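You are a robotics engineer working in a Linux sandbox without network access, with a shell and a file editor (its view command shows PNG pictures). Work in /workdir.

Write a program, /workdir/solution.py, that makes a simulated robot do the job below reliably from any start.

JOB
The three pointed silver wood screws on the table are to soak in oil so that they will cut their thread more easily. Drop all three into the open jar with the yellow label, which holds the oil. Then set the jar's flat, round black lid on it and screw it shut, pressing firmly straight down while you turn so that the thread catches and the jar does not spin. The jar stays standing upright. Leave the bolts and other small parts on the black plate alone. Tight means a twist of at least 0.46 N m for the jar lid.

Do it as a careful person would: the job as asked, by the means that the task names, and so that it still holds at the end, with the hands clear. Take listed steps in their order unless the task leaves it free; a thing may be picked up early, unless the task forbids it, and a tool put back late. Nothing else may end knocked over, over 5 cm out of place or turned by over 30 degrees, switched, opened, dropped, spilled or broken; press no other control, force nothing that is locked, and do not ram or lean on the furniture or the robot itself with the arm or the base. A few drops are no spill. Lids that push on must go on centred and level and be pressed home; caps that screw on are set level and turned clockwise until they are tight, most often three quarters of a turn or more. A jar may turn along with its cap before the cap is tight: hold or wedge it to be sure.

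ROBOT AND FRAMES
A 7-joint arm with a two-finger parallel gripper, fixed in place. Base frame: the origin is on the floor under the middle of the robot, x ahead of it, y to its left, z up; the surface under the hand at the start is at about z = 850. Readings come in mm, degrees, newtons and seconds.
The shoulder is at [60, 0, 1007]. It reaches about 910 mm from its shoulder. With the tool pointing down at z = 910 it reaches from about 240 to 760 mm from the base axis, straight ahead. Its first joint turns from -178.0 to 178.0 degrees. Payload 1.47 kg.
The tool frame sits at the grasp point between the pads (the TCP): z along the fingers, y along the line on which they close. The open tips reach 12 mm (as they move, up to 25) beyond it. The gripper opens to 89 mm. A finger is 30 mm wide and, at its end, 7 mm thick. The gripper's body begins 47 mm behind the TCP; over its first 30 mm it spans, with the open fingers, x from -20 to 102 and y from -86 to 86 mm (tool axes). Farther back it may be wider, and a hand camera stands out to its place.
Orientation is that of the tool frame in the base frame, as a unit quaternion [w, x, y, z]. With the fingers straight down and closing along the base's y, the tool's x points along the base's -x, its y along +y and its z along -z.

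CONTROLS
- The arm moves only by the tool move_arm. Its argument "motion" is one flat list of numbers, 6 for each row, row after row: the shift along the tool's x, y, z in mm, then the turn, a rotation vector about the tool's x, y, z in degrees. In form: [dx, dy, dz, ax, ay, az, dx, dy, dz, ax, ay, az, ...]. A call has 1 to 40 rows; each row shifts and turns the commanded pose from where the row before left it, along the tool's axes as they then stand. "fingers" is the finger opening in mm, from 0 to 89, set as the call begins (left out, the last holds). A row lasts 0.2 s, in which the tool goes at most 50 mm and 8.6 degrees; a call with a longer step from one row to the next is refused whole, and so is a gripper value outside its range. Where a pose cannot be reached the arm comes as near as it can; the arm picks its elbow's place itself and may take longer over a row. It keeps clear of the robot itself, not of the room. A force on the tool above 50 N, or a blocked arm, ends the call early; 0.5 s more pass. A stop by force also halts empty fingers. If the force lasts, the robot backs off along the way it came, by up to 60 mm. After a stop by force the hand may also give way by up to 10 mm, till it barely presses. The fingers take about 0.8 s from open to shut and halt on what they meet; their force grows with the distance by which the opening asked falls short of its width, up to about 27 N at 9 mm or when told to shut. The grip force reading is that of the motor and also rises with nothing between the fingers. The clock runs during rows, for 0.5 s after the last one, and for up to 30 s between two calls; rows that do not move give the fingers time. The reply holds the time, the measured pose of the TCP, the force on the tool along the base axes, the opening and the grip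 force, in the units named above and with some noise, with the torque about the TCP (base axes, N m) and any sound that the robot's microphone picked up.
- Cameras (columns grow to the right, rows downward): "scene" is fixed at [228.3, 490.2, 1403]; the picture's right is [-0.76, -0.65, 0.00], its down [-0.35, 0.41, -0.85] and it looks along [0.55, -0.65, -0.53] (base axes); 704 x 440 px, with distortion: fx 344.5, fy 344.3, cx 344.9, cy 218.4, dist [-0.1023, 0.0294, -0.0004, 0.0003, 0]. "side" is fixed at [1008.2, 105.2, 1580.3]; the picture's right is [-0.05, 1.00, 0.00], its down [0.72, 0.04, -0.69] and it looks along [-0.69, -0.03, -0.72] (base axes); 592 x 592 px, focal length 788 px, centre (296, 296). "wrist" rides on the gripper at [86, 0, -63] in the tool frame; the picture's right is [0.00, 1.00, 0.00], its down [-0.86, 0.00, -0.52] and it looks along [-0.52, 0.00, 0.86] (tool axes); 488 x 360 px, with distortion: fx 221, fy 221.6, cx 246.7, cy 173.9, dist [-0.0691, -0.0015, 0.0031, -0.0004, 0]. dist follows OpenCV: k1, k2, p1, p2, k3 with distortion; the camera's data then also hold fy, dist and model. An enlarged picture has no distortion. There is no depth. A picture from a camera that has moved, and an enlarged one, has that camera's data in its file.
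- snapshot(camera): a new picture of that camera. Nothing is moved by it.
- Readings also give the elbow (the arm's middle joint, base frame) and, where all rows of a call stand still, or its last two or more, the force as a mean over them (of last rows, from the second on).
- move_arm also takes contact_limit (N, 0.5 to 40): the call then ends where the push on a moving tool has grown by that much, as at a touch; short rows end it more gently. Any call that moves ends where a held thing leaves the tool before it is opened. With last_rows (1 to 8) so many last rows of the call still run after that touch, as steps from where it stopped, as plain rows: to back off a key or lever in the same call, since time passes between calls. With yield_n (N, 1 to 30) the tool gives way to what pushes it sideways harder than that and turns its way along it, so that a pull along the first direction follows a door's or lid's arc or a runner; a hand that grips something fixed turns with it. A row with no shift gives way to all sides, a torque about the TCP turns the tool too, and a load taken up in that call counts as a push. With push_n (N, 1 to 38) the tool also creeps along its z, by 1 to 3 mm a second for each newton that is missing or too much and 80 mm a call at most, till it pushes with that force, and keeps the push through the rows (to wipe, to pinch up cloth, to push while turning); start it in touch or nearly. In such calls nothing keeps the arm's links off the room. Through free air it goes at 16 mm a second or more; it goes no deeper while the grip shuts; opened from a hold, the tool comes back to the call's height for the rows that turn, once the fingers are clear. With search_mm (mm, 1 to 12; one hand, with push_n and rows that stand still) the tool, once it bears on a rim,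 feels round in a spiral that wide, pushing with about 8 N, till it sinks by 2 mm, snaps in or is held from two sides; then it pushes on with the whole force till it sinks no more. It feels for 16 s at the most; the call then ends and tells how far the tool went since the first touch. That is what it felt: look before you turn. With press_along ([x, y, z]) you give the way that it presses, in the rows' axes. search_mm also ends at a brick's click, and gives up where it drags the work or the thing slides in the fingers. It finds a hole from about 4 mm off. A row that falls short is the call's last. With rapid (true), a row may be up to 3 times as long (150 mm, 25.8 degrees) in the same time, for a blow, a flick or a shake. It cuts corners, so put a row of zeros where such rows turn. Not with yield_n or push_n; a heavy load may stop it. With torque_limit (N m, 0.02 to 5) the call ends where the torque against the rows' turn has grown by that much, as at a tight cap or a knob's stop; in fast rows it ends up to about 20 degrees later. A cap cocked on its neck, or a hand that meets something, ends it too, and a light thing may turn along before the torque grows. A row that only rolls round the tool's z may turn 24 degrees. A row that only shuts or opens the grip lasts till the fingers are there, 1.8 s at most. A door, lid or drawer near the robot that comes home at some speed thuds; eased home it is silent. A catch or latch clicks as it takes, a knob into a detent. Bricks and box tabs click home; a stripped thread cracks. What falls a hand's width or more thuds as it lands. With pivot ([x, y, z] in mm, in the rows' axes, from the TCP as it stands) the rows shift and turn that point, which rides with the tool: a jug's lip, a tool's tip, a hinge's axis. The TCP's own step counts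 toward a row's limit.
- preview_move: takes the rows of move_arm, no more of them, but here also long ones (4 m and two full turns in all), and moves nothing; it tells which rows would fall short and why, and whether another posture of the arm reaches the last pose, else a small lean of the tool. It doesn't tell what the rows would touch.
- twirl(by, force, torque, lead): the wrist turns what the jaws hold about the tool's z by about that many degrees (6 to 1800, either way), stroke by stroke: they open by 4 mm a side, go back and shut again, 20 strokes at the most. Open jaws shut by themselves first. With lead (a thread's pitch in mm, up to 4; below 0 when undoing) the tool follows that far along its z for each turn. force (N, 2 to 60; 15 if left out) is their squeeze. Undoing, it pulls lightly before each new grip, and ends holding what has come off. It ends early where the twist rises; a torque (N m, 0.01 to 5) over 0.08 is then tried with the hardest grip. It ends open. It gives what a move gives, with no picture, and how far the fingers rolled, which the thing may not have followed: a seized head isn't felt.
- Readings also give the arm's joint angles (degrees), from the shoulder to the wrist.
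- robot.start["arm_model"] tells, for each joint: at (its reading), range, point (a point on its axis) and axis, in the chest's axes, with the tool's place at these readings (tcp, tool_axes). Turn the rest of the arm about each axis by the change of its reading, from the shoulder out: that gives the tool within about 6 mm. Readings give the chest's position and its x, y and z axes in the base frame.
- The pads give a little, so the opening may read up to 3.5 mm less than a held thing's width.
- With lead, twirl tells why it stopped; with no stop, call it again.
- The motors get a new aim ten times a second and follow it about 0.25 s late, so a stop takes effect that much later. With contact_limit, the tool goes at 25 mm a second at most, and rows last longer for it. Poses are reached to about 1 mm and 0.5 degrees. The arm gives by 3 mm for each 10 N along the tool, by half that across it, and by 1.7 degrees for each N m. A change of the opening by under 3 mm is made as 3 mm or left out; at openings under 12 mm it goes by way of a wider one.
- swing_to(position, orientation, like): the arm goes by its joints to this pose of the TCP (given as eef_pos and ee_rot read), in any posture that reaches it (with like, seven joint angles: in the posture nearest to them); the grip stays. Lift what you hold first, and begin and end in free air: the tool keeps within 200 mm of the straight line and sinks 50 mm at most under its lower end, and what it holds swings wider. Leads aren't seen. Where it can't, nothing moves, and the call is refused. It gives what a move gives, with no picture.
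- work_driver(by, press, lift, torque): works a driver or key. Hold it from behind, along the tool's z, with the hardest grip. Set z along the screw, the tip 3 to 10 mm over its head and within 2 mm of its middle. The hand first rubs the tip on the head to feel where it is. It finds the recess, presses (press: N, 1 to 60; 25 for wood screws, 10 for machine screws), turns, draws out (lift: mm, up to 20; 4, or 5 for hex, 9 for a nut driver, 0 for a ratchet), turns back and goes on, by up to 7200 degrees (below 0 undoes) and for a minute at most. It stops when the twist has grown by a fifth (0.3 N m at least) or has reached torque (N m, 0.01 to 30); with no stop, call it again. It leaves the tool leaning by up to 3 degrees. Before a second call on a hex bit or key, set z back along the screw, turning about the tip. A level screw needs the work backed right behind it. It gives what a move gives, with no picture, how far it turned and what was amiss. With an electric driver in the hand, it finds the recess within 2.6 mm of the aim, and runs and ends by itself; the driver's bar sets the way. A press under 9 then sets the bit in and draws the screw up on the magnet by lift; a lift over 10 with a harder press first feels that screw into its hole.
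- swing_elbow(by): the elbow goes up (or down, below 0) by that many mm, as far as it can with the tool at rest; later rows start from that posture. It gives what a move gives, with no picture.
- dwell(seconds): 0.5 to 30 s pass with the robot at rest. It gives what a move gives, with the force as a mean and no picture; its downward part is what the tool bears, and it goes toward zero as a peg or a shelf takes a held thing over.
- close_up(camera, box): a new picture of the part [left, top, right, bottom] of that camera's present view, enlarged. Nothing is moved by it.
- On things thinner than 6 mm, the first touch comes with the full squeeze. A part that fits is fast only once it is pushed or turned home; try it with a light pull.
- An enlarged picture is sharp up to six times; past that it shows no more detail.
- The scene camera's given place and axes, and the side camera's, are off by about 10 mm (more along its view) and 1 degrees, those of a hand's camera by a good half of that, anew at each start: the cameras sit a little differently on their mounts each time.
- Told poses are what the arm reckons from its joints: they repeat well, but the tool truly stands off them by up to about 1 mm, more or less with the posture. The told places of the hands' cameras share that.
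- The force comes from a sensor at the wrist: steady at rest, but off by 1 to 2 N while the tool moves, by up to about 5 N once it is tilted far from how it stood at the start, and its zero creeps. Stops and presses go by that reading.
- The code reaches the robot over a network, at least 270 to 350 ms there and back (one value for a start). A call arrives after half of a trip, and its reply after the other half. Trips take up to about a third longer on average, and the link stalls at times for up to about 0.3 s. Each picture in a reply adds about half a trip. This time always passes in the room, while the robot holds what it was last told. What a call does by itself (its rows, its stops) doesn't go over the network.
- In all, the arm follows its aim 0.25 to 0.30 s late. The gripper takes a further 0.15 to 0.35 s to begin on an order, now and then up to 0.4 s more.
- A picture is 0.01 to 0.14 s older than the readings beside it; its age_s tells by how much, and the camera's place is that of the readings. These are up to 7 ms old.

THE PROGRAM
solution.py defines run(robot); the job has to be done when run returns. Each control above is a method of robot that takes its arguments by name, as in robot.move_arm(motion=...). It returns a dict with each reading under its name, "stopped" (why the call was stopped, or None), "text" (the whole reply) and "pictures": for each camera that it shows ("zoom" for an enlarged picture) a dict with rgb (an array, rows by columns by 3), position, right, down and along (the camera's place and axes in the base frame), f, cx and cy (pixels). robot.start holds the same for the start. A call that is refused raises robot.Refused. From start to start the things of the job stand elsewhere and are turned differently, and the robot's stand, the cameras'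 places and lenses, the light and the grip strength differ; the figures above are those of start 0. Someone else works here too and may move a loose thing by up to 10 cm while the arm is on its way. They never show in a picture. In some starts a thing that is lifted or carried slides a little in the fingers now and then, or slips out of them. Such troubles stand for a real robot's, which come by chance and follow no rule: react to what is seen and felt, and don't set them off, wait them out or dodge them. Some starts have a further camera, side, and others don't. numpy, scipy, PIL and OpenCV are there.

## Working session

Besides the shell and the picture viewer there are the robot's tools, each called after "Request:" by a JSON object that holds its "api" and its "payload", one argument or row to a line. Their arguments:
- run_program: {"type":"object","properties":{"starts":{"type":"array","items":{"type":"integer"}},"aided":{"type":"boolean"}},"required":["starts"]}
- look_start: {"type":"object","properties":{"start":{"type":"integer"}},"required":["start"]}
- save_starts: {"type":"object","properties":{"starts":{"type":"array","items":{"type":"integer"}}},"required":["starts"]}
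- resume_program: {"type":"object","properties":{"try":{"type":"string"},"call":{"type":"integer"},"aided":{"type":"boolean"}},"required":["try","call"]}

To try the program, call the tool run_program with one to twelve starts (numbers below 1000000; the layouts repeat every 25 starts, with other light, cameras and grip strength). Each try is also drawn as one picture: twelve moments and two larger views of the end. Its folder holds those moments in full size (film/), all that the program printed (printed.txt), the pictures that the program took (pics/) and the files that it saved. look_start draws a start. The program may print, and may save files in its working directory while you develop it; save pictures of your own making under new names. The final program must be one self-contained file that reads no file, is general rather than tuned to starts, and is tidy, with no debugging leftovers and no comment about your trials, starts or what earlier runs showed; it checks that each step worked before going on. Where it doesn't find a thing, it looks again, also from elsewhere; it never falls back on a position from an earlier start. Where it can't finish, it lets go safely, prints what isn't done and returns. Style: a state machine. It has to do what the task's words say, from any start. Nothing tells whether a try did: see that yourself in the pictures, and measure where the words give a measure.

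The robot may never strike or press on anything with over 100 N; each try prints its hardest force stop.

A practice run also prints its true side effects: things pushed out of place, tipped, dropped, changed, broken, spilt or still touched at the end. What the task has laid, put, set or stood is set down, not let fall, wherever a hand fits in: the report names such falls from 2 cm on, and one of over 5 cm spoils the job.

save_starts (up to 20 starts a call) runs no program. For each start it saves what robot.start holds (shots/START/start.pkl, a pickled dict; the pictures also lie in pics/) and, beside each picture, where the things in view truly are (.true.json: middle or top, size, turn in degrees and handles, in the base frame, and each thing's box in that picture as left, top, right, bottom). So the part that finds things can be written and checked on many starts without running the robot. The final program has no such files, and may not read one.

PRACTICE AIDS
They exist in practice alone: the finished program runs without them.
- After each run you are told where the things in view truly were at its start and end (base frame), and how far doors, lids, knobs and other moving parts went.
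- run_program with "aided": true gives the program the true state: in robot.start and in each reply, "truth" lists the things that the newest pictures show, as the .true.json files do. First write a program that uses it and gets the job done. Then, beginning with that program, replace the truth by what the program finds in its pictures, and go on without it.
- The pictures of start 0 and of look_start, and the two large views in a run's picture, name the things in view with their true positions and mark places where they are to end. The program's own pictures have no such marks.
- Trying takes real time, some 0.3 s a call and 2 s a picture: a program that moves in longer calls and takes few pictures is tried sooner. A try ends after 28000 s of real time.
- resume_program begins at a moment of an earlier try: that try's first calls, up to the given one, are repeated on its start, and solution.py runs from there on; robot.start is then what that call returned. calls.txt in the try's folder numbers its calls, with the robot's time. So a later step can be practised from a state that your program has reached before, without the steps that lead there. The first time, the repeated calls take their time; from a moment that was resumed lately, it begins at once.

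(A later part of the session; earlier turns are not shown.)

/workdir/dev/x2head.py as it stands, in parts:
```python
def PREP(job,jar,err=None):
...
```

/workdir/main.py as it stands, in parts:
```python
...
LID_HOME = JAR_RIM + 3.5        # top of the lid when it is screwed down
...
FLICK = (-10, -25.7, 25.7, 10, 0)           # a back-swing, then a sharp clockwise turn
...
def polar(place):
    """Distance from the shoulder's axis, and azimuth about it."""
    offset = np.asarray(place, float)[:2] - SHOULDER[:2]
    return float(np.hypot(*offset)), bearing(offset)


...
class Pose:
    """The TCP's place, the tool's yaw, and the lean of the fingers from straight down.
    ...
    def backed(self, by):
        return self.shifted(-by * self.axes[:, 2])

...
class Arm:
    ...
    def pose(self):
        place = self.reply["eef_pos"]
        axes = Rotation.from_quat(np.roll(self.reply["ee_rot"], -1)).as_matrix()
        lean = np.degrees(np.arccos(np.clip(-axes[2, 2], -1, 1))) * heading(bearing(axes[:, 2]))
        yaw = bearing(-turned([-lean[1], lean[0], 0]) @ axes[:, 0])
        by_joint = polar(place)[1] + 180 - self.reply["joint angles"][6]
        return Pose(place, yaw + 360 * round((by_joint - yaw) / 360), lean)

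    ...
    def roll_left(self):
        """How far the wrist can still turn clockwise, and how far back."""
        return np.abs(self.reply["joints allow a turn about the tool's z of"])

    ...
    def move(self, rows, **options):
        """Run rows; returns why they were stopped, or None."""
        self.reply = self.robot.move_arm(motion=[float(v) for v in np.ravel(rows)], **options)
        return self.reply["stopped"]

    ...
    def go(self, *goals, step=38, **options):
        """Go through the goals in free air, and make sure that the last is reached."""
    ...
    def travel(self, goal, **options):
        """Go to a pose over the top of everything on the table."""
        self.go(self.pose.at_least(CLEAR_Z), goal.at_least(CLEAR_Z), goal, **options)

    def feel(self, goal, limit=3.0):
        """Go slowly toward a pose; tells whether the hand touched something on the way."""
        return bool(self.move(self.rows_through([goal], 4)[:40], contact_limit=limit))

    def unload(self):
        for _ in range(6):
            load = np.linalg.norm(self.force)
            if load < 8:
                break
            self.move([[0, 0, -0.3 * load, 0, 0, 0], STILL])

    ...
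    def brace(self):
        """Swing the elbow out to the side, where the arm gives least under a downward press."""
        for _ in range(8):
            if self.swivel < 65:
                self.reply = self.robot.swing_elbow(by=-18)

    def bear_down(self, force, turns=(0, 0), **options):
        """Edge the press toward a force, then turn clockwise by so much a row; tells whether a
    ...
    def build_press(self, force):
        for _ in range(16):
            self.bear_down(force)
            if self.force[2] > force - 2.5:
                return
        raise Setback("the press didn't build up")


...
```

```bash
cd /workdir && python3 dev/tl.py 051 | head -150; cat dev/tl.py; ls
```

```text
== /051_start10
125 run_down rel 12
157 tighten rel 124
import sys,re,glob
for d in sorted(glob.glob(f'/workdir/runs/{sys.argv[1]}_*')):
    print('==',d[-12:]); line=[]
    for l in open(d+'/log.txt'):
        if 'touch_lid/sight_lid/zoom' in l:
            j=re.search(r'jar \[[^]]*\] y(-?\d+)',l); k=re.search(r'lid \[[^]]*\] y(-?\d+)',l)
            if line: print('   ',' '.join(line)); line=[]
            print(l.split()[0],l.split()[1].split('/')[0],'rel',(int(k[1])-int(j[1])+180)%360-180 if j and k else None)
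        elif re.search(r'(tighten|run_down)/(build_press/)?(bear_down/)?move',l):
            F=eval(re.search(r'F (\[[^]]*\])',l)[1]); T=eval(re.search(r'T (\[[^]]*\])',l)[1]); w=re.search(r' w ([\d.]+)',l)[1]; J=eval(re.search(r'J (\[[^]]*\])',l)[1])
            tag='b' if 'build' in l else 'V' if 'torque_limit' in l else 's' if "rapid" in l else 'h'
            if l.split()[1].startswith('tighten') or len(sys.argv)>2: line.append('%s%.0f%s%s'%(tag,F[2],'/%.2f'%T[2] if tag=='h' else '','/w%.0f'%float(w) if abs(float(w)-19)>3 else '','!' if 'stopped in' in l else ''))
    print('   ',' '.join(line), 'J3',J[2])
data
dev
main.py
pics
runs
shots
solution.py
start0Traceback (most recent call last):
  File "/workdir/dev/tl.py", line 12, in <module>
    if l.split()[1].startswith('tighten') or len(sys.argv)>2: line.append('%s%.0f%s%s'%(tag,F[2],'/%.2f'%T[2] if tag=='h' else '','/w%.0f'%float(w) if abs(float(w)-19)>3 else '','!' if 'stopped in' in l else ''))
                                                                          ~~~~~~~~~~~~^~~~~~~~~~~~~~~~~~~~~~~~~~~~~~~~~~~~~~~~~~~~~~~~~~~~~~~~~~~~~~~~~~~~~~~~~~~~~~~~~~~~~~~~~~~~~~~~~~~~~~~~~~~~~~~~~~~~~~~~~~~~~
TypeError: not all arguments converted during string formatting
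```

```bash
cd /workdir && sed -n 326,642p main.py
```

```text
    """Everything that may be a screw, the plainest first."""
    plan = Plan(view, near, size, SCREW_Z, 1.0)
    x, y = np.meshgrid(np.arange(-18, 19), np.arange(-18, 19))
    angles = np.arange(0, 180, 10)
    scores = []
    for c, s in map(heading, angles):
        bands = [np.exp(-((x * c + y * s) / 13) ** 4 - 0.5 * ((y * c - x * s - aside) / 1.2) ** 2)
                 for aside in (0, -6, 6)]
        middle, left, right = (correlate(plan.light, band / band.sum()) for band in bands)
        # Silver looks darker than the ground only where that is bright.
        scores.append([standing_out(middle, left, right, 1),
                       standing_out(middle, left, right, -1) * (np.minimum(left, right) > 0.5)])
    scores = np.array(scores)
    best = scores.max(axis=(0, 1)) * plan.seen
    rows, columns = np.nonzero((best == ndimage.maximum_filter(best, 15)) & (best > 0.1))
    bars = []
    for k in np.argsort(-best[rows, columns])[:80]:
        way, darker = divmod(scores[:, :, rows[k], columns[k]].argmax(), 2)
        bar = trace_bar(view, plan.xy(columns[k], rows[k]), angles[way], 1 - 2 * darker, cell)
        if bar and all(distance(bar.middle, other.middle) > 6 for other in bars):
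            bars.append(bar)
    return sorted(bars, key=lambda bar: -bar.contrast)


def thread_end(view, bar):
    """Toward which end (1 or -1) a bar bears a wood screw's coarse thread; 0 if it has none."""
    cell, count = 0.25, 1024
    strip = Plan(view, bar.middle, (bar.length - 4, 6), SCREW_Z, cell, bar.angle)
    ripple = strip.light - ndimage.gaussian_filter1d(strip.light, 2.0 / cell, axis=1)
    pitch = count * cell / np.maximum(np.arange(count // 2 + 1), 1)
    coarse = (pitch > 2.2) & (pitch < 3.1)

    def power(part):
        return (np.abs(np.fft.rfft(part, count)) ** 2).mean(axis=0)

    whole = power(ripple)
    peak = np.argmax(whole * coarse)
    depth = 2 * np.sqrt(whole[peak]) / ripple.shape[1]
    if depth < 0.035 or whole[peak] < 6 * whole[(pitch > 1.5) & (pitch < 5) & ~coarse].mean():
        return 0
    back, front = (power(half)[peak] for half in np.array_split(ripple, 2, axis=1))
    return 1 if front > back else -1


# ---------------------------------------------------------------- the robot

class Arm:
    """Moves of the hand, and the readings after the last of them."""

    def __init__(self, robot):
        self.robot = robot
        self.reply = robot.start

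    @property
    def pose(self):
        place = self.reply["eef_pos"]
        axes = Rotation.from_quat(np.roll(self.reply["ee_rot"], -1)).as_matrix()
        lean = np.degrees(np.arccos(np.clip(-axes[2, 2], -1, 1))) * heading(bearing(axes[:, 2]))
        yaw = bearing(-turned([-lean[1], lean[0], 0]) @ axes[:, 0])
        by_joint = polar(place)[1] + 180 - self.reply["joint angles"][6]
        return Pose(place, yaw + 360 * round((by_joint - yaw) / 360), lean)

    @property
    def width(self):
        return self.reply["gripper_width"]

    @property
    def force(self):
        return np.array(self.reply["wrist_force"], float)

    @property
    def twist(self):
        """The torque against a clockwise turn of the upright hand."""
        return self.reply["ft_torque"][2]

    @property
    def roll_left(self):
        """How far the wrist can still turn clockwise, and how far back."""
        return np.abs(self.reply["joints allow a turn about the tool's z of"])

    @property
    def swivel(self):
        """The elbow's angle from its topmost place, about the line from shoulder to wrist."""
        pose = self.pose
        line = pose.place - WRIST_BEHIND * pose.axes[:, 2] - SHOULDER
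        aside = np.cross([0, 0, 1], line)
        elbow = self.reply["elbow"] - SHOULDER
        up = np.cross(line, aside) / np.linalg.norm(line)
        return abs(bearing([elbow @ up, elbow @ aside]))

    def move(self, rows, **options):
        """Run rows; returns why they were stopped, or None."""
        self.reply = self.robot.move_arm(motion=[float(v) for v in np.ravel(rows)], **options)
        return self.reply["stopped"]

    def grip(self, opening):
        self.move([STILL] * 7, fingers=opening)

    def rows_through(self, goals, step):
        """Rows from here through the goals, in arcs about the shoulder."""
        def numbers(pose):
            return np.array([*polar(pose.place), pose.place[2], pose.yaw, *pose.lean])

        rows, last = [], self.pose
        for start, goal in zip([last, *goals], goals):
            a, b = numbers(start), numbers(goal)
            way = np.linalg.norm((b - a)[:3] * [1, np.radians(max(a[0], b[0])), 1])
            count = int(max(way / step, distance(a[3:], b[3:]) / 7)) + 1
            for radius, azimuth, z, yaw, *lean in np.linspace(a, b, count + 1)[1:]:
                pose = Pose([*from_polar(radius, azimuth), z], yaw, lean)
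                if goal.overreach() <= 0 < pose.overreach() - 6:
                    pose = pose.within_reach()
                rows.append([*(last.axes.T @ (pose.place - last.place)),
                             *turn_of(last.axes.T @ pose.axes)])
                last = pose
        return rows

    def go(self, *goals, step=38, **options):
        """Go through the goals in free air, and make sure that the last is reached."""
        goals = [goal.within_reach() for goal in goals]
        for _ in range(2):
            rows = self.rows_through(goals, step)
            for first in range(0, len(rows), 40):
                stopped = self.move(rows[first:first + 40], **options)
                if stopped:
                    raise Setback(stopped)
            here, goals = self.pose, goals[-1:]
            off = distance(here.place, goals[0].place)
            askew = np.linalg.norm(turn_of(here.axes.T @ goals[0].axes))
            if off < 2.5 and askew < 1.5:
                return
            if off > 25 or askew > 15:
                break
        raise Setback("the arm fell short of a pose")

    def travel(self, goal, **options):
        """Go to a pose over the top of everything on the table."""
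        self.go(self.pose.at_least(CLEAR_Z), goal.at_least(CLEAR_Z), goal, **options)

    def feel(self, goal, limit=3.0):
        """Go slowly toward a pose; tells whether the hand touched something on the way."""
        return bool(self.move(self.rows_through([goal], 4)[:40], contact_limit=limit))

    def unload(self):
        for _ in range(6):
            load = np.linalg.norm(self.force)
            if load < 8:
                break
            self.move([[0, 0, -0.3 * load, 0, 0, 0], STILL])

    def back_off(self, by):
        """Take off any load, and draw the hand back along its own axis."""
        self.unload()
        self.go(self.pose.backed(by), step=20)

    def let_go(self):
        """Take off any load, part the fingers, and draw the hand back."""
        self.unload()
        self.grip(min(OPEN, self.width + 15))
        self.back_off(50)

    def right_wrist(self):
        """If the wrist has flipped over, swing back into the usual posture, high over the table."""
        joints = self.reply["joint angles"]
        if abs(joints[4]) > 95 or joints[5] < 0:
            azimuth = polar(self.pose.place)[1]
            goal = Pose([*from_polar(420, azimuth), TABLE + 330], azimuth + 180)
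            self.reply = self.robot.swing_to(
                position=goal.place.tolist(),
                orientation=np.roll(Rotation.from_matrix(goal.axes).as_quat(), 1).tolist(),
                like=[azimuth, -20, 0, 90, 0, 100, 0])

    def brace(self):
        """Swing the elbow out to the side, where the arm gives least under a downward press."""
        for _ in range(8):
            if self.swivel < 65:
                self.reply = self.robot.swing_elbow(by=-18)

    def bear_down(self, force, turns=(0, 0), **options):
        """Edge the press toward a force, then turn clockwise by so much a row; tells whether a
        torque limit among the options was reached.

        The arm sags under its load, so it also gives way to the side force and stands the
        tool upright again.
        """
        axes = self.pose.axes
        shift = axes.T @ [*(0.12 * self.force[:2]), 0]
        tilt = axes.T @ (0.7 * np.degrees(np.cross(axes[:, 2], [0, 0, -1])))
        if self.width < TIPS_APART + 3:     # splayed fingers add to the press as they come back
            shift[2] += np.clip(0.35 * (force - np.linalg.norm(self.force)), -2, 6)
        rows = [[*shift, *tilt]] + [[0, 0, 0, 0, 0, turn] for turn in turns]
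        stopped = self.move(rows, **options)
        if stopped and "torque grew" not in stopped:
            raise Setback(stopped)
        if abs(self.width - TIPS_APART) > 18:
            raise Setback("the fingers gave way under the press")
        return bool(stopped)

    def build_press(self, force):
        for _ in range(16):
            self.bear_down(force)
            if self.force[2] > force - 2.5:
                return
        raise Setback("the press didn't build up")


class Eye:
    """The wrist camera."""

    def __init__(self, robot, arm):
        self.robot, self.arm = robot, arm
        self.lens = robot.start["pictures"]["wrist"]
        self.error = np.zeros(6)
        told, tool = View(self.lens, self.error), arm.pose
        self.mount = tool.axes.T @ (told.place - tool.place)
        self.mount_axes = tool.axes.T @ told.axes

    def over(self, xy, z, side=180.0, pitch=31.0):
        """The pose with the camera at a place; at a pitch of 31 it looks straight down."""
        yaw = polar(xy)[1] + side
        return Pose.bringing(self.mount, [*xy, z], yaw, -pitch * heading(yaw))

    def zoom(self, target, width):
        """An enlarged view about a point, that many mm wide."""
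        tool, lens = self.arm.pose, self.lens
        ray = self.mount_axes.T @ (tool.axes.T @ (target - tool.place) - self.mount)
        ray = turned(self.error[3:]).T @ (ray - self.error[:3])
        slope = ray[:2] / ray[2]
        bend = 1 + lens.get("dist", [0.0])[0] * min(slope @ slope, 2.0)
        size = np.array(lens["rgb"].shape[1::-1], float)
        half = size / 2 * np.clip(lens["f"] * width / ray[2] / size[0], 1 / 6, 1)
        middle = np.clip([lens["cx"], lens["cy"]] + lens["f"] * bend * slope, half, size - half)
        box = [int(round(v)) for v in (*(middle - half), *(middle + half))]
        return View(self.robot.close_up(camera="wrist", box=box)["pictures"]["zoom"], self.error)

    def calibrate(self, sightings, z):
        """Fit the mounting error to (picture, pixel) sightings of one point at a height.

        Returns the point, and the largest misfit of a sighting.
        """
        def points(error):
            return np.array([View(picture, error).point(pixel, z) for picture, pixel in sightings])

        def misfit(error):
            found = points(error)
            return [*((found - found.mean(axis=0)).ravel() / 0.4),
                    *(error / [6, 6, 6, 0.7, 0.7, 0.7])]

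        self.error = optimize.least_squares(misfit, np.zeros(6)).x
        found = points(self.error)
        return found.mean(axis=0), np.linalg.norm(found - found.mean(axis=0), axis=1).max()


# ---------------------------------------------------------------- the job

class State(enum.Enum):
    """Each state names the method of Job that does its work and returns the next state."""
    FIND_JAR = "find_jar"
    CALIBRATE = "calibrate"
    FIND_SCREW = "find_screw"
    PICK_SCREW = "pick_screw"
    DROP_SCREW = "drop_screw"
    CHECK_JAR = "check_jar"
    FIND_LID = "find_lid"
    PICK_LID = "pick_lid"
    SEAT_LID = "seat_lid"
    RUN_DOWN = "run_down"
    TIGHTEN = "tighten"
    RECOVER = "recover"
    FINISH = "finish"
    END = None


# The setbacks that a state may meet before the job is given up.
PATIENCE = {State.FIND_JAR: 1, State.CALIBRATE: 3, State.FIND_SCREW: 1, State.PICK_SCREW: 12,
            State.DROP_SCREW: 10, State.CHECK_JAR: 3, State.FIND_LID: 1, State.PICK_LID: 7,
            State.SEAT_LID: 7, State.RUN_DOWN: 7, State.TIGHTEN: 5, State.RECOVER: 5,
            State.FINISH: 2}


class Job:
    def __init__(self, robot):
        self.robot = robot
        self.arm = Arm(robot)
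        self.eye = Eye(robot, self.arm)
        self.calibrated = False
        self.jar = self.lid = self.screw = None     # where each was last seen
        self.lid_top = TABLE + LID_HEIGHT
        self.held = None                            # "screw", "lid" or None
        self.picked_at = None                       # the pose in which that was taken
        self.lid_in_hand = None
        self.failed_yaws = []
        self.silver = 0.0                           # area of screws seen in the jar
        self.screws_dropped = self.screws_in = 0
        self.run_down_presses = iter([24.0, 30.0])
        self.lid_on = self.tight = False

    def run(self):
        state, setbacks = State.FIND_JAR, collections.Counter()
        while state is not State.END:
            try:
                state = getattr(self, state.value)()
            except (Setback, self.robot.Refused) as setback:
                print(f"{state.name}: {setback}")
                setbacks[state] += 1
                patient = setbacks[state] <= PATIENCE[state]
                if state is State.FINISH:
                    state = State.FINISH if patient else State.END
                else:
                    state = State.RECOVER if patient else State.FINISH
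        self.report()

    def report(self):
        if self.screws_in < SCREW_COUNT:
            print(f"Not done: only {self.screws_in} of {SCREW_COUNT} screws are in the jar.")
        if not self.lid_on:
            print("Not done: the lid isn't on the jar.")
```

```bash
cd /workdir && sed -i "s/'%s%.0f%s%s'%/'%s%.0f%s%s%s'%/" dev/tl.py && python3 dev/tl.py 051; cat dev/mk.py; cat dev/x2head.py; cat dev/x2.py
```

```text
== /051_start10
125 run_down rel 12
157 tighten rel 124
    b8 b17/w16 b25 b33 b37/w32 b38 b37/w36 b43/w16 b44 h45/0.23 s44 s45 s45 s46 s45 s47 s47 s45 s47 s45 s22/w52
191 run_down rel 116
210 tighten rel 116
    b9 b13/w32 b17/w15 b25 b34 b39 b42 b45 h44/0.39 s46 s46 s45 s45 s22/w53
237 run_down rel 115
257 tighten rel 116
    b8 b17 b25 b34 b39/w23 b40 b42 b44 h44/0.35 s46 s46 s46 s46 s46 s46 s46 s46 s46 s46 s46 s47 s46 s45 s46 s46 s47 s46 h45/0.19 V47 h47/0.21 V45 h45/0.19 V47 h45/0.21 V3! J3 -96
== /051_start11
112 run_down rel -57
141 tighten rel 57
    b9 b18 b25 b33/w27 b34/w26 b31/w26 b31/w30 b33 b40 b42 b44 h45/0.32 s45 s45 s47 s46 s45 s46 s47 s45 s47 s45 s46 s47 s45 s4!
176 run_down rel 48
193 tighten rel 48
    b9 b18 b22/w32 b25 b33 b40 b42 b44 h46/0.41 s45 s45 s45 s46 s46 s47 s45 s46 s45 s46 s46 s46 s46 s46 s45 s46 s47 s46 h46/0.13 V46 h46/0.22 V4! J3 89
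== /051_start13
124 run_down rel -60
154 tighten rel 53
    b8 b16 b23 b32 b38 b42 b43 b44 h46/0.34 s45 s3!
178 run_down rel 46
196 tighten rel 45
    b8 b17 b23/w26 b24 b32 b38 b42 b44 b45 h45/0.39 s46 s46 s46 s45 s46 s46 s4/w16!
221 run_down rel 44
240 tighten rel 44
    b8 b17 b24 b32 b38 b41 b42/w28 b44/w16 b45 h46/0.12/w13
262 run_down rel 44
282 run_down rel 44
301 tighten rel 44
    b8 b16 b23/w15 b32 b39/w14 b42 b43/w14 b43/w25 b44 h45/0.37/w15 s40/w34 s46 s44/w25 s44/w23 s42/w30 s44 s20/w54
333 run_down rel 44
353 tighten rel 43
    b8 b17 b23 b30 b39/w23 b39 b42 b43 b45 h45/0.38 s46 s46 s46 s45 s3/w16!
376 run_down rel 44
394 tighten rel 43
    b7 b16 b21 b29/w25 b30 b37/w23 b39/w16 b42/w14 b44/w13 h38/0.21/w38 s42/w23 s43/w24 s37/w29 s17/w56 J3 84
== /051_start14
125 run_down rel 115
155 tighten rel -132
    b9 b18 b25 b33 b39/w27 b38/w25 b40 b42 b44 h43/0.37 s44 s46 s46 s46 s46 s46 s46 s46 s46 s46 s46 s46 s46 s46 s46 s46 s46 s45 h46/0.22 V46 h46/0.23 V46 h45/0.29 V46 h46/0.23 V46 h46/0.23 V45 h46/0.23 V46 h46/0.18 V38/w28 h38/0.01/w27 V40/w26 h39/0.18/w26 V41/w22 h42/0.17/w25 V7! J3 83
== /051_start37
143 run_down rel -151
174 tighten rel -39
    b8 b16 b23 b31 b37/w28 b38 b40 b44 h46/0.37 s45 s46 s46 s46 s45 s45 s47 s45 s47 s46 s45 s4/w16!
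203 run_down rel -48
220 tighten rel -47
    b8 b17 b25 b32 b40 b42/w24 b39 b42 b46 h44/-0.04/w26
244 run_down rel -48
263 tighten rel -47
    b8 b17 b20/w32 b25 b32 b39 b42 b44 h46/0.35 s46 s45 s45 s47 s45 s45 s47 s45 s47 s46 s45 s47 s45 s47 s46 s47 s45 s45 h46/0.15 V47 h46/0.14 V45 h45/0.15 V46 h46/0.16 V46 h45/0.20 V2/w16! J3 89
== s/051_start8
124 run_down rel -112
155 tighten rel -1
    b9 b18 b25 b34 b40/w23 b41 b44/w29 h42/0.42/w28 s41/w27 s45 s43/w25 s42 s43/w28 s44 s44/w28 s46/w15 s17/w56
188 run_down rel -8
205 tighten rel -8
    b9 b18 b26 b34/w23 b40/w23 b40/w23 b40/w23 b40/w23 b39/w23 b39/w23 b40/w23 b39/w23 b39/w23 b39/w23 b39/w23 b40/w23
232 run_down rel -8
249 tighten rel -8
    b9 b18 b25 b34 b40/w23 b43 b44 h45/0.21 s44/w26 s43/w28 s41/w28 s45/w14 s45 s43/w27 s43/w26 s42/w27 s44/w23 s43/w26 s41/w28 s43/w26 s43/w27 s45/w13 s2!
279 run_down rel -9
296 tighten rel -9
    b8 b18 b25 b34 b40/w23 b44 h42/0.29/w28 s43 s45 s45 s45/w23 s45 s44/w25 s44/w24 s45/w25 s46 s45/w26 s46 s43/w26 s43/w26 s43/w26 s43/w24 s43/w25 s47/w13 s42/w27 h43/0.20/w25 V42/w27 h44/0.20/w14 V44/w26 h46/0.24/w12 V43/w26 h44/0.17 V44/w26 h45/-0.14 V46/w26 h47/-0.30/w13 V46/w16 h45/0.21/w14 V46/w26 h46/0.18/w15 V44/w26 h44/0.18/w27 V44/w26 h43/0.20/w27 V46/w14 h39/0.17/w34 V44 h11/0.07/w62
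359 run_down rel -9
377 tighten rel -9
    b8 b18 b25 b34 b39/w23 b42/w23 b43 b44 h46/0.19
398 run_down rel -9
416 tighten rel -10
    b9 b18 b26 b34 b40 b43/w23 b43 b43/w29 b45 h42/0.29 s46/w25 s46/w24 s47/w16 s44/w26 s44/w25 s44/w26 s45 s44/w24 s44/w26 s44 s47 s45/w26 s2! J3 96
import sys
s=open('/workdir/main.py').read()
if 'dev' in sys.argv: s+=open('/workdir/dev/log.py').read()
for a in sys.argv[1:]:
    if a.endswith('.py'): s+='\n'+open(a).read()
open('/workdir/solution.py','w').write(s)
def PREP(job,jar,err=None):
    arm=job.arm; r=job.robot
    def rel():
        o=r.snapshot(camera='wrist'); d={t['name']:t for t in o['truth']}
        if 'jar lid' not in d or 'ink jar' not in d: return None
        return round((d['jar lid']['yaw']-d['ink jar']['yaw']+180)%360-180,1),d['ink jar']['yaw'],d['ink jar']['centre'][:2]
    def touch(w,back=25):
        arm.travel(Pose([*jar,1050],polar(jar)[1]+180),fingers=w)
        c=np.array(rel()[2],float)
        t=Pose([*c,LID_HOME+TIP-0.6],polar(c)[1]+180+arm.roll_left[1]-back)
        arm.go(t.backed(45)); arm.go(t.backed(20),step=13); arm.feel(t.backed(-9))
        print('touch',w,arm.pose.place.round(1),rel())
    def show(tag):
        print(tag,'F',arm.force.tolist(),'T',arm.twist,'w',arm.width,'yaw %.1f'%arm.pose.yaw,rel())
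    return arm,rel,touch,show
def SETUP(job):
    arm,rel,touch,show=PREP(job,np.array([620.,179.]))
    def R(t): return [[0,0,0,0,0,a] for a in t]
    def start(F):
        arm.let_go(); touch(20); arm.build_press(F)
    def series(tag,F,rows,n,**k):
        out=[]
        if arm.force[2]<10 or arm.roll_left[0]<n*sum(rows)+10: start(F)
        for _ in range(n):
            arm.bear_down(F,[])
            s=arm.move(R(rows),**k); r=rel(); out.append((r[0],arm.twist,float(arm.force[2])))
            if s: print(s); break
        o=np.array(out)
        print(tag,F,'rel %.2f'%o[n//3:,0].mean(),'F %.1f'%o[:,2].mean(),o[:,0].astype(int).tolist(),o[:,1].tolist(),'w',arm.width,r and r[2],o[:,2].min(),o[:,2].max())
    start(46)
    arm.bear_down(46,[5,5,5]); show('fwd')
    arm.bear_down(46,[-5,-10,-5]); show('back')
    arm.bear_down(46,[5,10,10,5]); show('fwd')
    series('rapid net-1',46,[-10,-25.7,25.7,9,0],15,rapid=True)
    arm.bear_down(46,[-5,-10,-5]); show('back')
    arm.bear_down(46,[5,10,5]); show('fwd')
    for lim in (0.6,0.55,0.5,0.47,0.43):
        for _ in range(3):
            arm.bear_down(46,[0,0]); t=arm.twist
            s=arm.move(R([-10,-25.7,25.7,12,0]),rapid=True,torque_limit=lim-t); print(lim,t,s and s[:50],rel())
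            if s: break
        if s: break
    arm.let_go()
    for lim in (0.1,0.05,0.03):
        print('air',lim,arm.move(R([-10,-25.7,25.7,12,0]),rapid=True,torque_limit=lim))
```

```bash
cd /workdir; cat dev/log.py; ls runs | tail -30
```

```text
# ======== DEV LOGGING ========
import pickle as _pk, traceback as _tb
class _Log:
    def __init__(s,r):
        s._r=r; s.start=r.start
        if 'wrist' not in s.start.get('pictures',{}): s.start=dict(r.start,pictures=r.snapshot(camera='wrist')['pictures']); _W0=0
        s.Refused=r.Refused; s.n=0; s.D=[]; s.T={}; s.state=''; s.f=open('log.txt','w'); s.job=None
        s.note(r.start)
    def note(s,o):
        L=[t for t in o.get('truth',[]) if t['name'] in('wood screw','ink jar','jar lid')]
        return L
    def __getattr__(s,name):
        def call(**k):
            import sys
            fr=sys._getframe(1); st=[]
            while fr is not None and fr.f_code.co_name!='run': st.append(fr.f_code.co_name); fr=fr.f_back
            s.n+=1; o=getattr(s._r,name)(**k); w='/'.join(st[::-1])
            if name=='close_up':
                L=s.note(o); s.D.append(dict(n=s.n,where=w,pic=o['pictures']['zoom'],truth=L,error=s.job.eye.error.copy(),pose=(s.job.arm.pose.place,s.job.arm.pose.axes),w=s.job.arm.width))
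                print(s.n,w,k['box'],' ; '.join('%s %s y%d t%d'%(t['name'].split()[1],[int(v) for v in t['centre']],t['yaw'],t['tilt']) for t in L),file=s.f)
            elif 'eef_pos' in o:
                z=Rotation.from_quat(np.roll(o['ee_rot'],-1)).as_matrix()
                ex=' | '.join(l[:200] for l in o['text'].split('\n') if not l.startswith(('time','eef_pos','ee_rot','wrist_force','ft_torque','gripper_','chest','elbow','joint','mean force')))
                print(s.n,w,{a:(b if a!='motion' else len(b)//6) for a,b in k.items()},'t=%.0f'%o['time'],o['eef_pos'],'yaw%.0f'%bearing(-z[:,0]),'lean',np.degrees(z[:2,2]).round(1).tolist(),'F',o['wrist_force'],'T',o['ft_torque'],'w',o['gripper_width'],'J',[int(v) for v in o['joint angles']],'E',o.get('elbow'),ex,file=s.f)
            s.f.flush()
            return o
        return call
def run(robot):
    r=_Log(robot); job=Job(r); r.job=job
    try:
        if 'SETUP' in globals(): SETUP(job)
        else: job.run()
    except Exception: print(_tb.format_exc())
    _pk.dump(r.D,open('data.pkl','wb'))
037_start0
038_start0
039_start0
040_start0
041_start1
041_start2
041_start3
041_start4
041_start5
041_start6
042_start1
043_start1
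044_start6
045_start6
046_start1
047_start0
047_start12
047_start3
047_start6
047_start7
047_start9
048_start3
049_start3
050_start3
051_start10
051_start11
051_start13
051_start14
051_start37
051_start8
```

```bash
cd /workdir && sed -n '249,280p' runs/051_start8/log.txt | cut -c1-420
```

```text
249 tighten/touch_lid/sight_lid/zoom [149, 82, 345, 226] screw [632, 93, 857] y-16 t30 ; jar [625, 91, 895] y-5 t0 ; screw [627, 107, 857] y-5 t150 ; screw [644, 76, 860] y-130 t84 ; lid [625, 91, 936] y-13 t0
250 tighten/touch_lid/go/move {'motion': 9, 'fingers': 20.0} t=470 [623.9, 90.9, 1013.3] yaw-111 lean [0.3, 0.0] F [0.4, 0.5, -0.5] T [-0.09, 0.05, 0.03] w 20.0 J [-43, 57, 94, 81, -58, 98, -27] E [273.0, -130.9, 1168.0] 
251 tighten/touch_lid/go/move {'motion': 2} t=471 [624.1, 90.5, 988.1] yaw-111 lean [-0.1, 0.1] F [0.9, 0.6, -0.2] T [-0.12, 0.13, 0.03] w 20.0 J [-44, 58, 93, 84, -59, 95, -26] E [273.9, -138.1, 1161.1] 
252 tighten/touch_lid/feel/move {'motion': 7, 'contact_limit': 3.0} t=474 [624.5, 90.4, 968.8] yaw-111 lean [-0.1, 0.1] F [0.1, 0.9, 0.3] T [-0.09, 0.07, 0.03] w 20.0 J [-45, 59, 92, 86, -59, 93, -26] E [274.1, -143.0, 1156.9] stopped in row 7: the force on the tool changed by as much as was asked; the commanded pose now lies on the row's line, as far along as the tool got
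253 tighten/build_press/bear_down/move {'motion': 3} t=475 [624.5, 90.4, 968.5] yaw-111 lean [0.2, 0.1] F [-1.2, -0.9, 8.6] T [-0.16, 0.13, 0.03] w 20.0 J [-45, 59, 92, 87, -59, 93, -25] E [274.1, -143.0, 1156.9] 
254 tighten/build_press/bear_down/move {'motion': 3} t=477 [624.7, 90.4, 968.3] yaw-111 lean [0.3, 0.0] F [-2.9, -2.7, 18.1] T [-0.21, 0.25, 0.05] w 20.7 J [-45, 59, 91, 87, -59, 92, -25] E [274.1, -143.0, 1156.9] 
255 tighten/build_press/bear_down/move {'motion': 3} t=478 [624.7, 90.8, 968.1] yaw-111 lean [0.3, 0.1] F [-2.8, -3.4, 25.4] T [-0.24, 0.25, 0.05] w 21.1 J [-45, 59, 91, 87, -59, 92, -25] E [272.8, -143.0, 1157.0] 
256 tighten/build_press/bear_down/move {'motion': 3} t=480 [625.0, 90.8, 967.9] yaw-111 lean [0.1, 0.1] F [-4.0, -4.0, 34.4] T [-0.27, 0.36, 0.05] w 21.8 J [-45, 59, 91, 86, -59, 92, -25] E [274.0, -141.9, 1156.9] 
257 tighten/build_press/bear_down/move {'motion': 3} t=481 [624.7, 91.0, 967.7] yaw-111 lean [0.4, 0.0] F [-4.2, -4.4, 40.4] T [-0.33, 0.31, 0.05] w 22.9 J [-45, 59, 91, 87, -59, 92, -25] E [273.0, -143.0, 1156.9] 
258 tighten/build_press/bear_down/move {'motion': 3} t=483 [624.8, 91.1, 968.1] yaw-111 lean [0.2, 0.1] F [-1.9, -3.2, 43.0] T [-0.3, 0.25, 0.06] w 19.6 J [-45, 59, 91, 86, -59, 92, -26] E [274.0, -142.0, 1157.0] 
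259 tighten/build_press/bear_down/move {'motion': 3} t=485 [624.7, 91.3, 968.1] yaw-111 lean [0.3, 0.2] F [-2.7, -3.4, 44.2] T [-0.27, 0.23, 0.03] w 18.1 J [-45, 59, 91, 87, -59, 92, -26] E [273.1, -143.1, 1158.1] 
260 tighten/bear_down/move {'motion': 4} t=488 [624.7, 92.8, 968.0] yaw-126 lean [0.4, -0.0] F [-1.3, -0.8, 44.9] T [-0.28, 0.12, 0.21] w 19.6 J [-45, 58, 90, 87, -58, 91, -11] E [272.0, -139.9, 1162.0] 
261 tighten/bear_down/move {'motion': 6, 'rapid': True} t=491 [624.4, 93.2, 966.6] yaw-125 lean [0.0, 0.4] F [-0.4, 1.6, 43.5] T [-0.21, 0.29, 0.23] w 25.5 J [-45, 58, 90, 87, -58, 91, -12] E [272.9, -140.0, 1160.9] 
262 tighten/bear_down/move {'motion': 6, 'rapid': True} t=494 [624.6, 94.2, 965.9] yaw-125 lean [0.1, -0.1] F [1.8, 1.0, 42.8] T [-0.06, 0.07, 0.07] w 27.8 J [-44, 58, 90, 86, -58, 92, -11] E [273.9, -138.9, 1160.9] 
263 tighten/bear_down/move {'motion': 6, 'rapid': True} t=496 [624.9, 93.9, 965.7] yaw-126 lean [-0.0, 0.3] F [2.2, 1.1, 41.2] T [-0.09, 0.06, 0.36] w 28.5 J [-45, 58, 90, 86, -58, 92, -11] E [274.2, -140.0, 1160.1] 
264 tighten/bear_down/move {'motion': 6, 'rapid': True} t=499 [625.2, 94.5, 968.0] yaw-126 lean [0.1, -0.1] F [-0.5, -0.2, 45.1] T [-0.08, 0.12, 0.2] w 13.7 J [-44, 58, 90, 86, -58, 92, -11] E [273.9, -138.0, 1161.1] 
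265 tighten/bear_down/move {'motion': 6, 'rapid': True} t=502 [625.0, 93.8, 967.0] yaw-126 lean [-0.1, -0.1] F [-0.6, -0.2, 45.1] T [-0.04, 0.14, 0.18] w 21.1 J [-44, 58, 90, 86, -58, 92, -11] E [273.9, -138.0, 1161.1] 
266 tighten/bear_down/move {'motion': 6, 'rapid': True} t=505 [624.7, 94.0, 966.1] yaw-125 lean [0.4, -0.0] F [0.6, 0.8, 42.7] T [-0.12, 0.12, 0.36] w 27.4 J [-45, 58, 90, 87, -59, 91, -11] E [273.0, -141.0, 1159.9] 
267 tighten/bear_down/move {'motion': 6, 'rapid': True} t=507 [624.9, 93.9, 966.4] yaw-125 lean [-0.3, 0.3] F [-0.7, 0.1, 43.4] T [-0.12, 0.09, 0.44] w 25.5 J [-44, 58, 90, 86, -58, 92, -12] E [274.0, -139.0, 1159.0] 
268 tighten/bear_down/move {'motion': 6, 'rapid': True} t=510 [624.9, 94.5, 966.1] yaw-126 lean [0.2, -0.2] F [2.0, 2.2, 41.5] T [-0.01, 0.03, 0.3] w 26.6 J [-44, 58, 90, 87, -58, 92, -11] E [273.9, -138.9, 1160.0] 
269 tighten/bear_down/move {'motion': 6, 'rapid': True} t=512 [624.7, 94.7, 966.7] yaw-126 lean [-0.2, 0.2] F [-0.5, 0.7, 43.8] T [-0.01, 0.11, 0.47] w 22.9 J [-44, 58, 90, 86, -58, 92, -11] E [275.0, -138.0, 1159.0] 
270 tighten/bear_down/move {'motion': 6, 'rapid': True} t=515 [625.2, 95.1, 966.2] yaw-125 lean [0.3, -0.1] F [1.7, 2.2, 43.0] T [-0.06, 0.05, 0.25] w 25.9 J [-44, 58, 90, 86, -59, 92, -11] E [273.9, -139.0, 1159.1] 
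271 tighten/bear_down/move {'motion': 6, 'rapid': True} t=518 [624.7, 95.0, 965.7] yaw-125 lean [-0.3, 0.1] F [0.1, 1.1, 41.4] T [-0.1, 0.14, 0.15] w 28.1 J [-44, 58, 90, 86, -58, 92, -11] E [275.0, -138.0, 1159.1] 
272 tighten/bear_down/move {'motion': 6, 'rapid': True} t=520 [625.1, 95.2, 966.2] yaw-125 lean [-0.1, -0.1] F [-0.3, -0.1, 43.4] T [-0.07, 0.11, 0.44] w 25.9 J [-44, 58, 90, 86, -58, 92, -11] E [275.0, -138.0, 1159.1] 
273 tighten/bear_down/move {'motion': 6, 'rapid': True} t=523 [625.0, 95.0, 965.9] yaw-125 lean [0.2, -0.0] F [1.2, 0.9, 43.0] T [-0.06, 0.07, 0.21] w 26.6 J [-44, 58, 90, 86, -59, 92, -11] E [275.0, -139.0, 1159.0] 
274 tighten/bear_down/move {'motion': 6, 'rapid': True} t=526 [625.2, 95.0, 967.9] yaw-125 lean [0.2, -0.0] F [-0.5, 0.2, 45.1] T [-0.06, 0.14, 0.22] w 12.9 J [-44, 58, 90, 86, -58, 92, -11] E [274.8, -138.0, 1159.8] 
275 tighten/bear_down/move {'motion': 6, 'rapid': True} t=528 [626.0, 93.8, 968.2] yaw-100 lean [-0.2, 0.3] F [0.6, -0.5, 2.4] T [-0.15, 0.08, 0.02] w 20.4 J [-44, 60, 92, 85, -60, 94, -36] E [279.0, -140.9, 1151.0] stops so far: 1, the hardest at 51 N | stopped in row 5: the force on the tool passed its limit at 51 N (the readings are from after the stop); the commanded pose is now the measured one
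276 recover/get_clear/grip/move {'motion': 7, 'fingers': 32.4} t=530 [626.0, 94.0, 968.2] yaw-100 lean [-0.2, 0.1] F [0.2, 0.4, 2.3] T [-0.12, 0.03, 0.03] w 31.4 J [-44, 60, 92, 86, -60, 94, -36] E [278.1, -141.1, 1151.9] stops so far: 1, the hardest at 51 N
277 recover/get_clear/go/move {'motion': 4} t=532 [626.0, 94.6, 1027.2] yaw-100 lean [-0.1, 0.2] F [0.6, 0.3, -0.9] T [-0.07, 0.08, 0.01] w 31.8 J [-41, 57, 94, 77, -58, 100, -39] E [277.0, -121.0, 1170.1] stops so far: 1, the hardest at 51 N
278 run_down/touch_lid/sight_lid/travel/go/move {'motion': 13, 'fingers': 89.0} t=536 [624.4, 90.2, 1048.7] yaw-171 lean [-0.1, 0.2] F [0.4, 0.3, -0.8] T [-0.06, 0.06, 0.04] w 88.8 J [-41, 48, 87, 75, -49, 97, 27] E [262.1, -106.0, 1199.0] stops so far: 1, the hardest at 51 N
279 run_down/touch_lid/sight_lid/zoom [151, 83, 346, 227] screw [632, 99, 857] y-2 t30 ; jar [626, 95, 895] y10 t0 ; screw [624, 111, 857] y9 t150 ; screw [648, 85, 860] y-112 t85 ; lid [626, 95, 936] y1 t0
280 run_down/touch_lid/go/move {'motion': 26, 'fingers': 20.0} t=543 [624.6, 94.0, 1015.8] yaw9 lean [-0.2, -0.1] F [0.6, 0.3, -0.8] T [-0.06, 0.09, 0.03] w 20.4 J [-40, 66, 103, 79, -68, 107, -144] E [293.1, -132.1, 1136.1] stops so far: 1, the hardest at 51 N
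```

```bash
cd /workdir && cat > dev/x3.py <<'EOF'
def SETUP(job):
    arm,rel,touch,show=PREP(job,np.array([620.,179.]))
    jar=np.array([620.,179.])
    arm.travel(Pose([*jar,1050],polar(jar)[1]+180),fingers=89)
    c=np.array(rel()[2],float); print(rel())
    t=Pose([*c,LID_HOME],polar(c)[1]+180+min(60,arm.roll_left[1]-25))
    arm.go(t.backed(45)); arm.brace(); arm.go(t.backed(25),step=13)
    print(arm.feel(t.backed(-55)), arm.pose.place, arm.force, arm.width)
    job.robot.close_up(camera='wrist',box=[122,90,366,270])
    job.robot.snapshot(camera='scene')
    global TIPS_APART
    TIPS_APART=89
    for F in (15,30):
        arm.build_press(F); show('press')
        for _ in range(2):
            arm.bear_down(F,[5,5,5]); show('fwd')
    job.robot.close_up(camera='wrist',box=[122,90,366,270])
    arm.unload(); arm.go(t.backed(45),step=10)
EOF
python3 dev/mk.py dev dev/x2head.py dev/x3.py
```

```text
(no output)
```

Request:
{"api": "resume_program", "payload": {
  "try": "047_start3",
  "call": 148,
  "aided": true
}}

```text
start 3: the program ran to its end; ended at 351 s after 37 calls; force stops 0; side effects: none; picture: runs/052_start3/film.png
truly, at the start (base frame, mm): wood screw middle [344.0, 98.0, 854.0], turned -152.0 degrees; ink jar middle [620.0, 179.0, 895.0], turned 118.0 degrees; wood screw middle [715.0, 152.0, 854.0], turned -89.0 degrees; wood screw middle [486.0, 90.0, 854.0], turned -162.0 degrees; jar lid middle [403.0, 163.0, 857.0], turned -45.0 degrees
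truly, at the end (base frame, mm): wood screw middle [625.0, 187.0, 857.0], turned 178.0 degrees; ink jar middle [622.0, 175.0, 895.0], turned 51.0 degrees; wood screw middle [619.0, 170.0, 857.0], turned -164.0 degrees; wood screw middle [642.0, 162.0, 857.0], turned 55.0 degrees; jar lid middle [622.0, 175.0, 936.0], turned -9.0 degrees; cloth tape roll middle [792.0, 205.0, 874.0], turned -45.0 degrees; cardboard spacer middle [762.0, 72.0, 852.0], turned -37.0 degrees; short tape strip middle [513.0, 330.0, 855.0], its own corners [[468.0, 363.0, 851.0], [541.0, 283.0, 866.0], [559.0, 298.0, 863.0], [485.0, 379.0, 852.0]], 100% lying open; short tape strip middle [543.0, 360.0, 852.0], its own corners [[491.0, 382.0, 852.0], [580.0, 319.0, 860.0], [594.0, 338.0, 857.0], [505.0, 402.0, 852.0]], 100% lying open; cardboard spacer middle [723.0, -15.0, 852.0], turned -51.0 degrees; cardboard spacer middle [804.0, 34.0, 852.0], turned -20.0 degrees; release paper middle [460.0, 368.0, 859.0], its own corners [[289.0, 411.0, 863.0], [513.0, 208.0, 893.0], [631.0, 326.0, 862.0], [407.0, 530.0, 887.0]], 100% lying open; long tape strip middle [426.0, 335.0, 857.0], its own corners [[308.0, 412.0, 860.0], [511.0, 227.0, 883.0], [544.0, 260.0, 874.0], [341.0, 447.0, 864.0]], 100% lying open; cardboard spacer middle [766.0, -51.0, 852.0], turned -33.0 degrees; ink spatula middle [626.0, 456.0, 857.0], turned 127.0 degrees; short tape strip middle [415.0, 422.0, 854.0], its own corners [[365.0, 446.0, 861.0], [451.0, 379.0, 852.0], [466.0, 398.0, 851.0], [380.0, 464.0, 865.0]], 100% lying open
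(-59.0, 108.0, [622.0, 174.0])
True [623.1 173.8 897.1] [-0.1 -0.5  0.9] 88.8
press F [-2.6, 0.7, 13.7] T -0.02 w 88.8 yaw 257.2 (-59.0, 108.0, [622.0, 174.0])
fwd F [-0.7, -0.2, 13.5] T 0.14 w 88.8 yaw 242.4 (-59.0, 93.0, [623.0, 174.0])
fwd F [-0.7, -0.1, 12.8] T 0.08 w 88.8 yaw 227.4 (-59.0, 78.0, [623.0, 174.0])
press F [-2.2, 1.2, 28.6] T -0.02 w 88.8 yaw 227.4 (-59.0, 78.0, [623.0, 174.0])
fwd F [0.4, 1.1, 30.0] T 0.24 w 88.8 yaw 212.6 (-61.0, 65.0, [624.0, 174.0])
fwd F [-1.0, 0.3, 30.6] T 0.17 w 88.8 yaw 197.7 (-61.0, 50.0, [624.0, 175.0])
```

```bash
cd /workdir && cat > dev/x3.py <<'EOF'
def SETUP(job):
    global TIPS_APART
    TIPS_APART=89
    arm,rel,touch,show=PREP(job,np.array([620.,179.]))
    jar=np.array([620.,179.])
    def R(t): return [[0,0,0,0,0,a] for a in t]
    arm.travel(Pose([*jar,1050],polar(jar)[1]+180),fingers=89)
    c=np.array(rel()[2],float); print(rel())
    t=Pose([*c,LID_HOME],polar(c)[1]+180+min(60,arm.roll_left[1]-25))
    arm.go(t.backed(45)); arm.brace(); arm.go(t.backed(25),step=13)
    print(arm.feel(t.backed(-55)), arm.pose.place, arm.force, arm.width)
    F=46
    arm.build_press(F); show('press')
    for _ in range(3):
        arm.bear_down(F,[5,5,5]); show('fwd')
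    for k in range(24):
        arm.bear_down(F,FLICK,rapid=True); show('flick')
    for lim in (0.7,0.65,0.6,0.55,0.5,0.47):
        for _ in range(2):
            arm.bear_down(F,[0,0]); tw=arm.twist
            s=arm.move(R(FLICK),rapid=True,torque_limit=lim-tw); print(lim,tw,s and s[:50],rel())
            if s: break
        if s: break
    arm.unload(); arm.go(t.backed(45),step=10); show('end')
EOF
python3 dev/mk.py dev dev/x2head.py dev/x3.py
```

```text
(no output)
```

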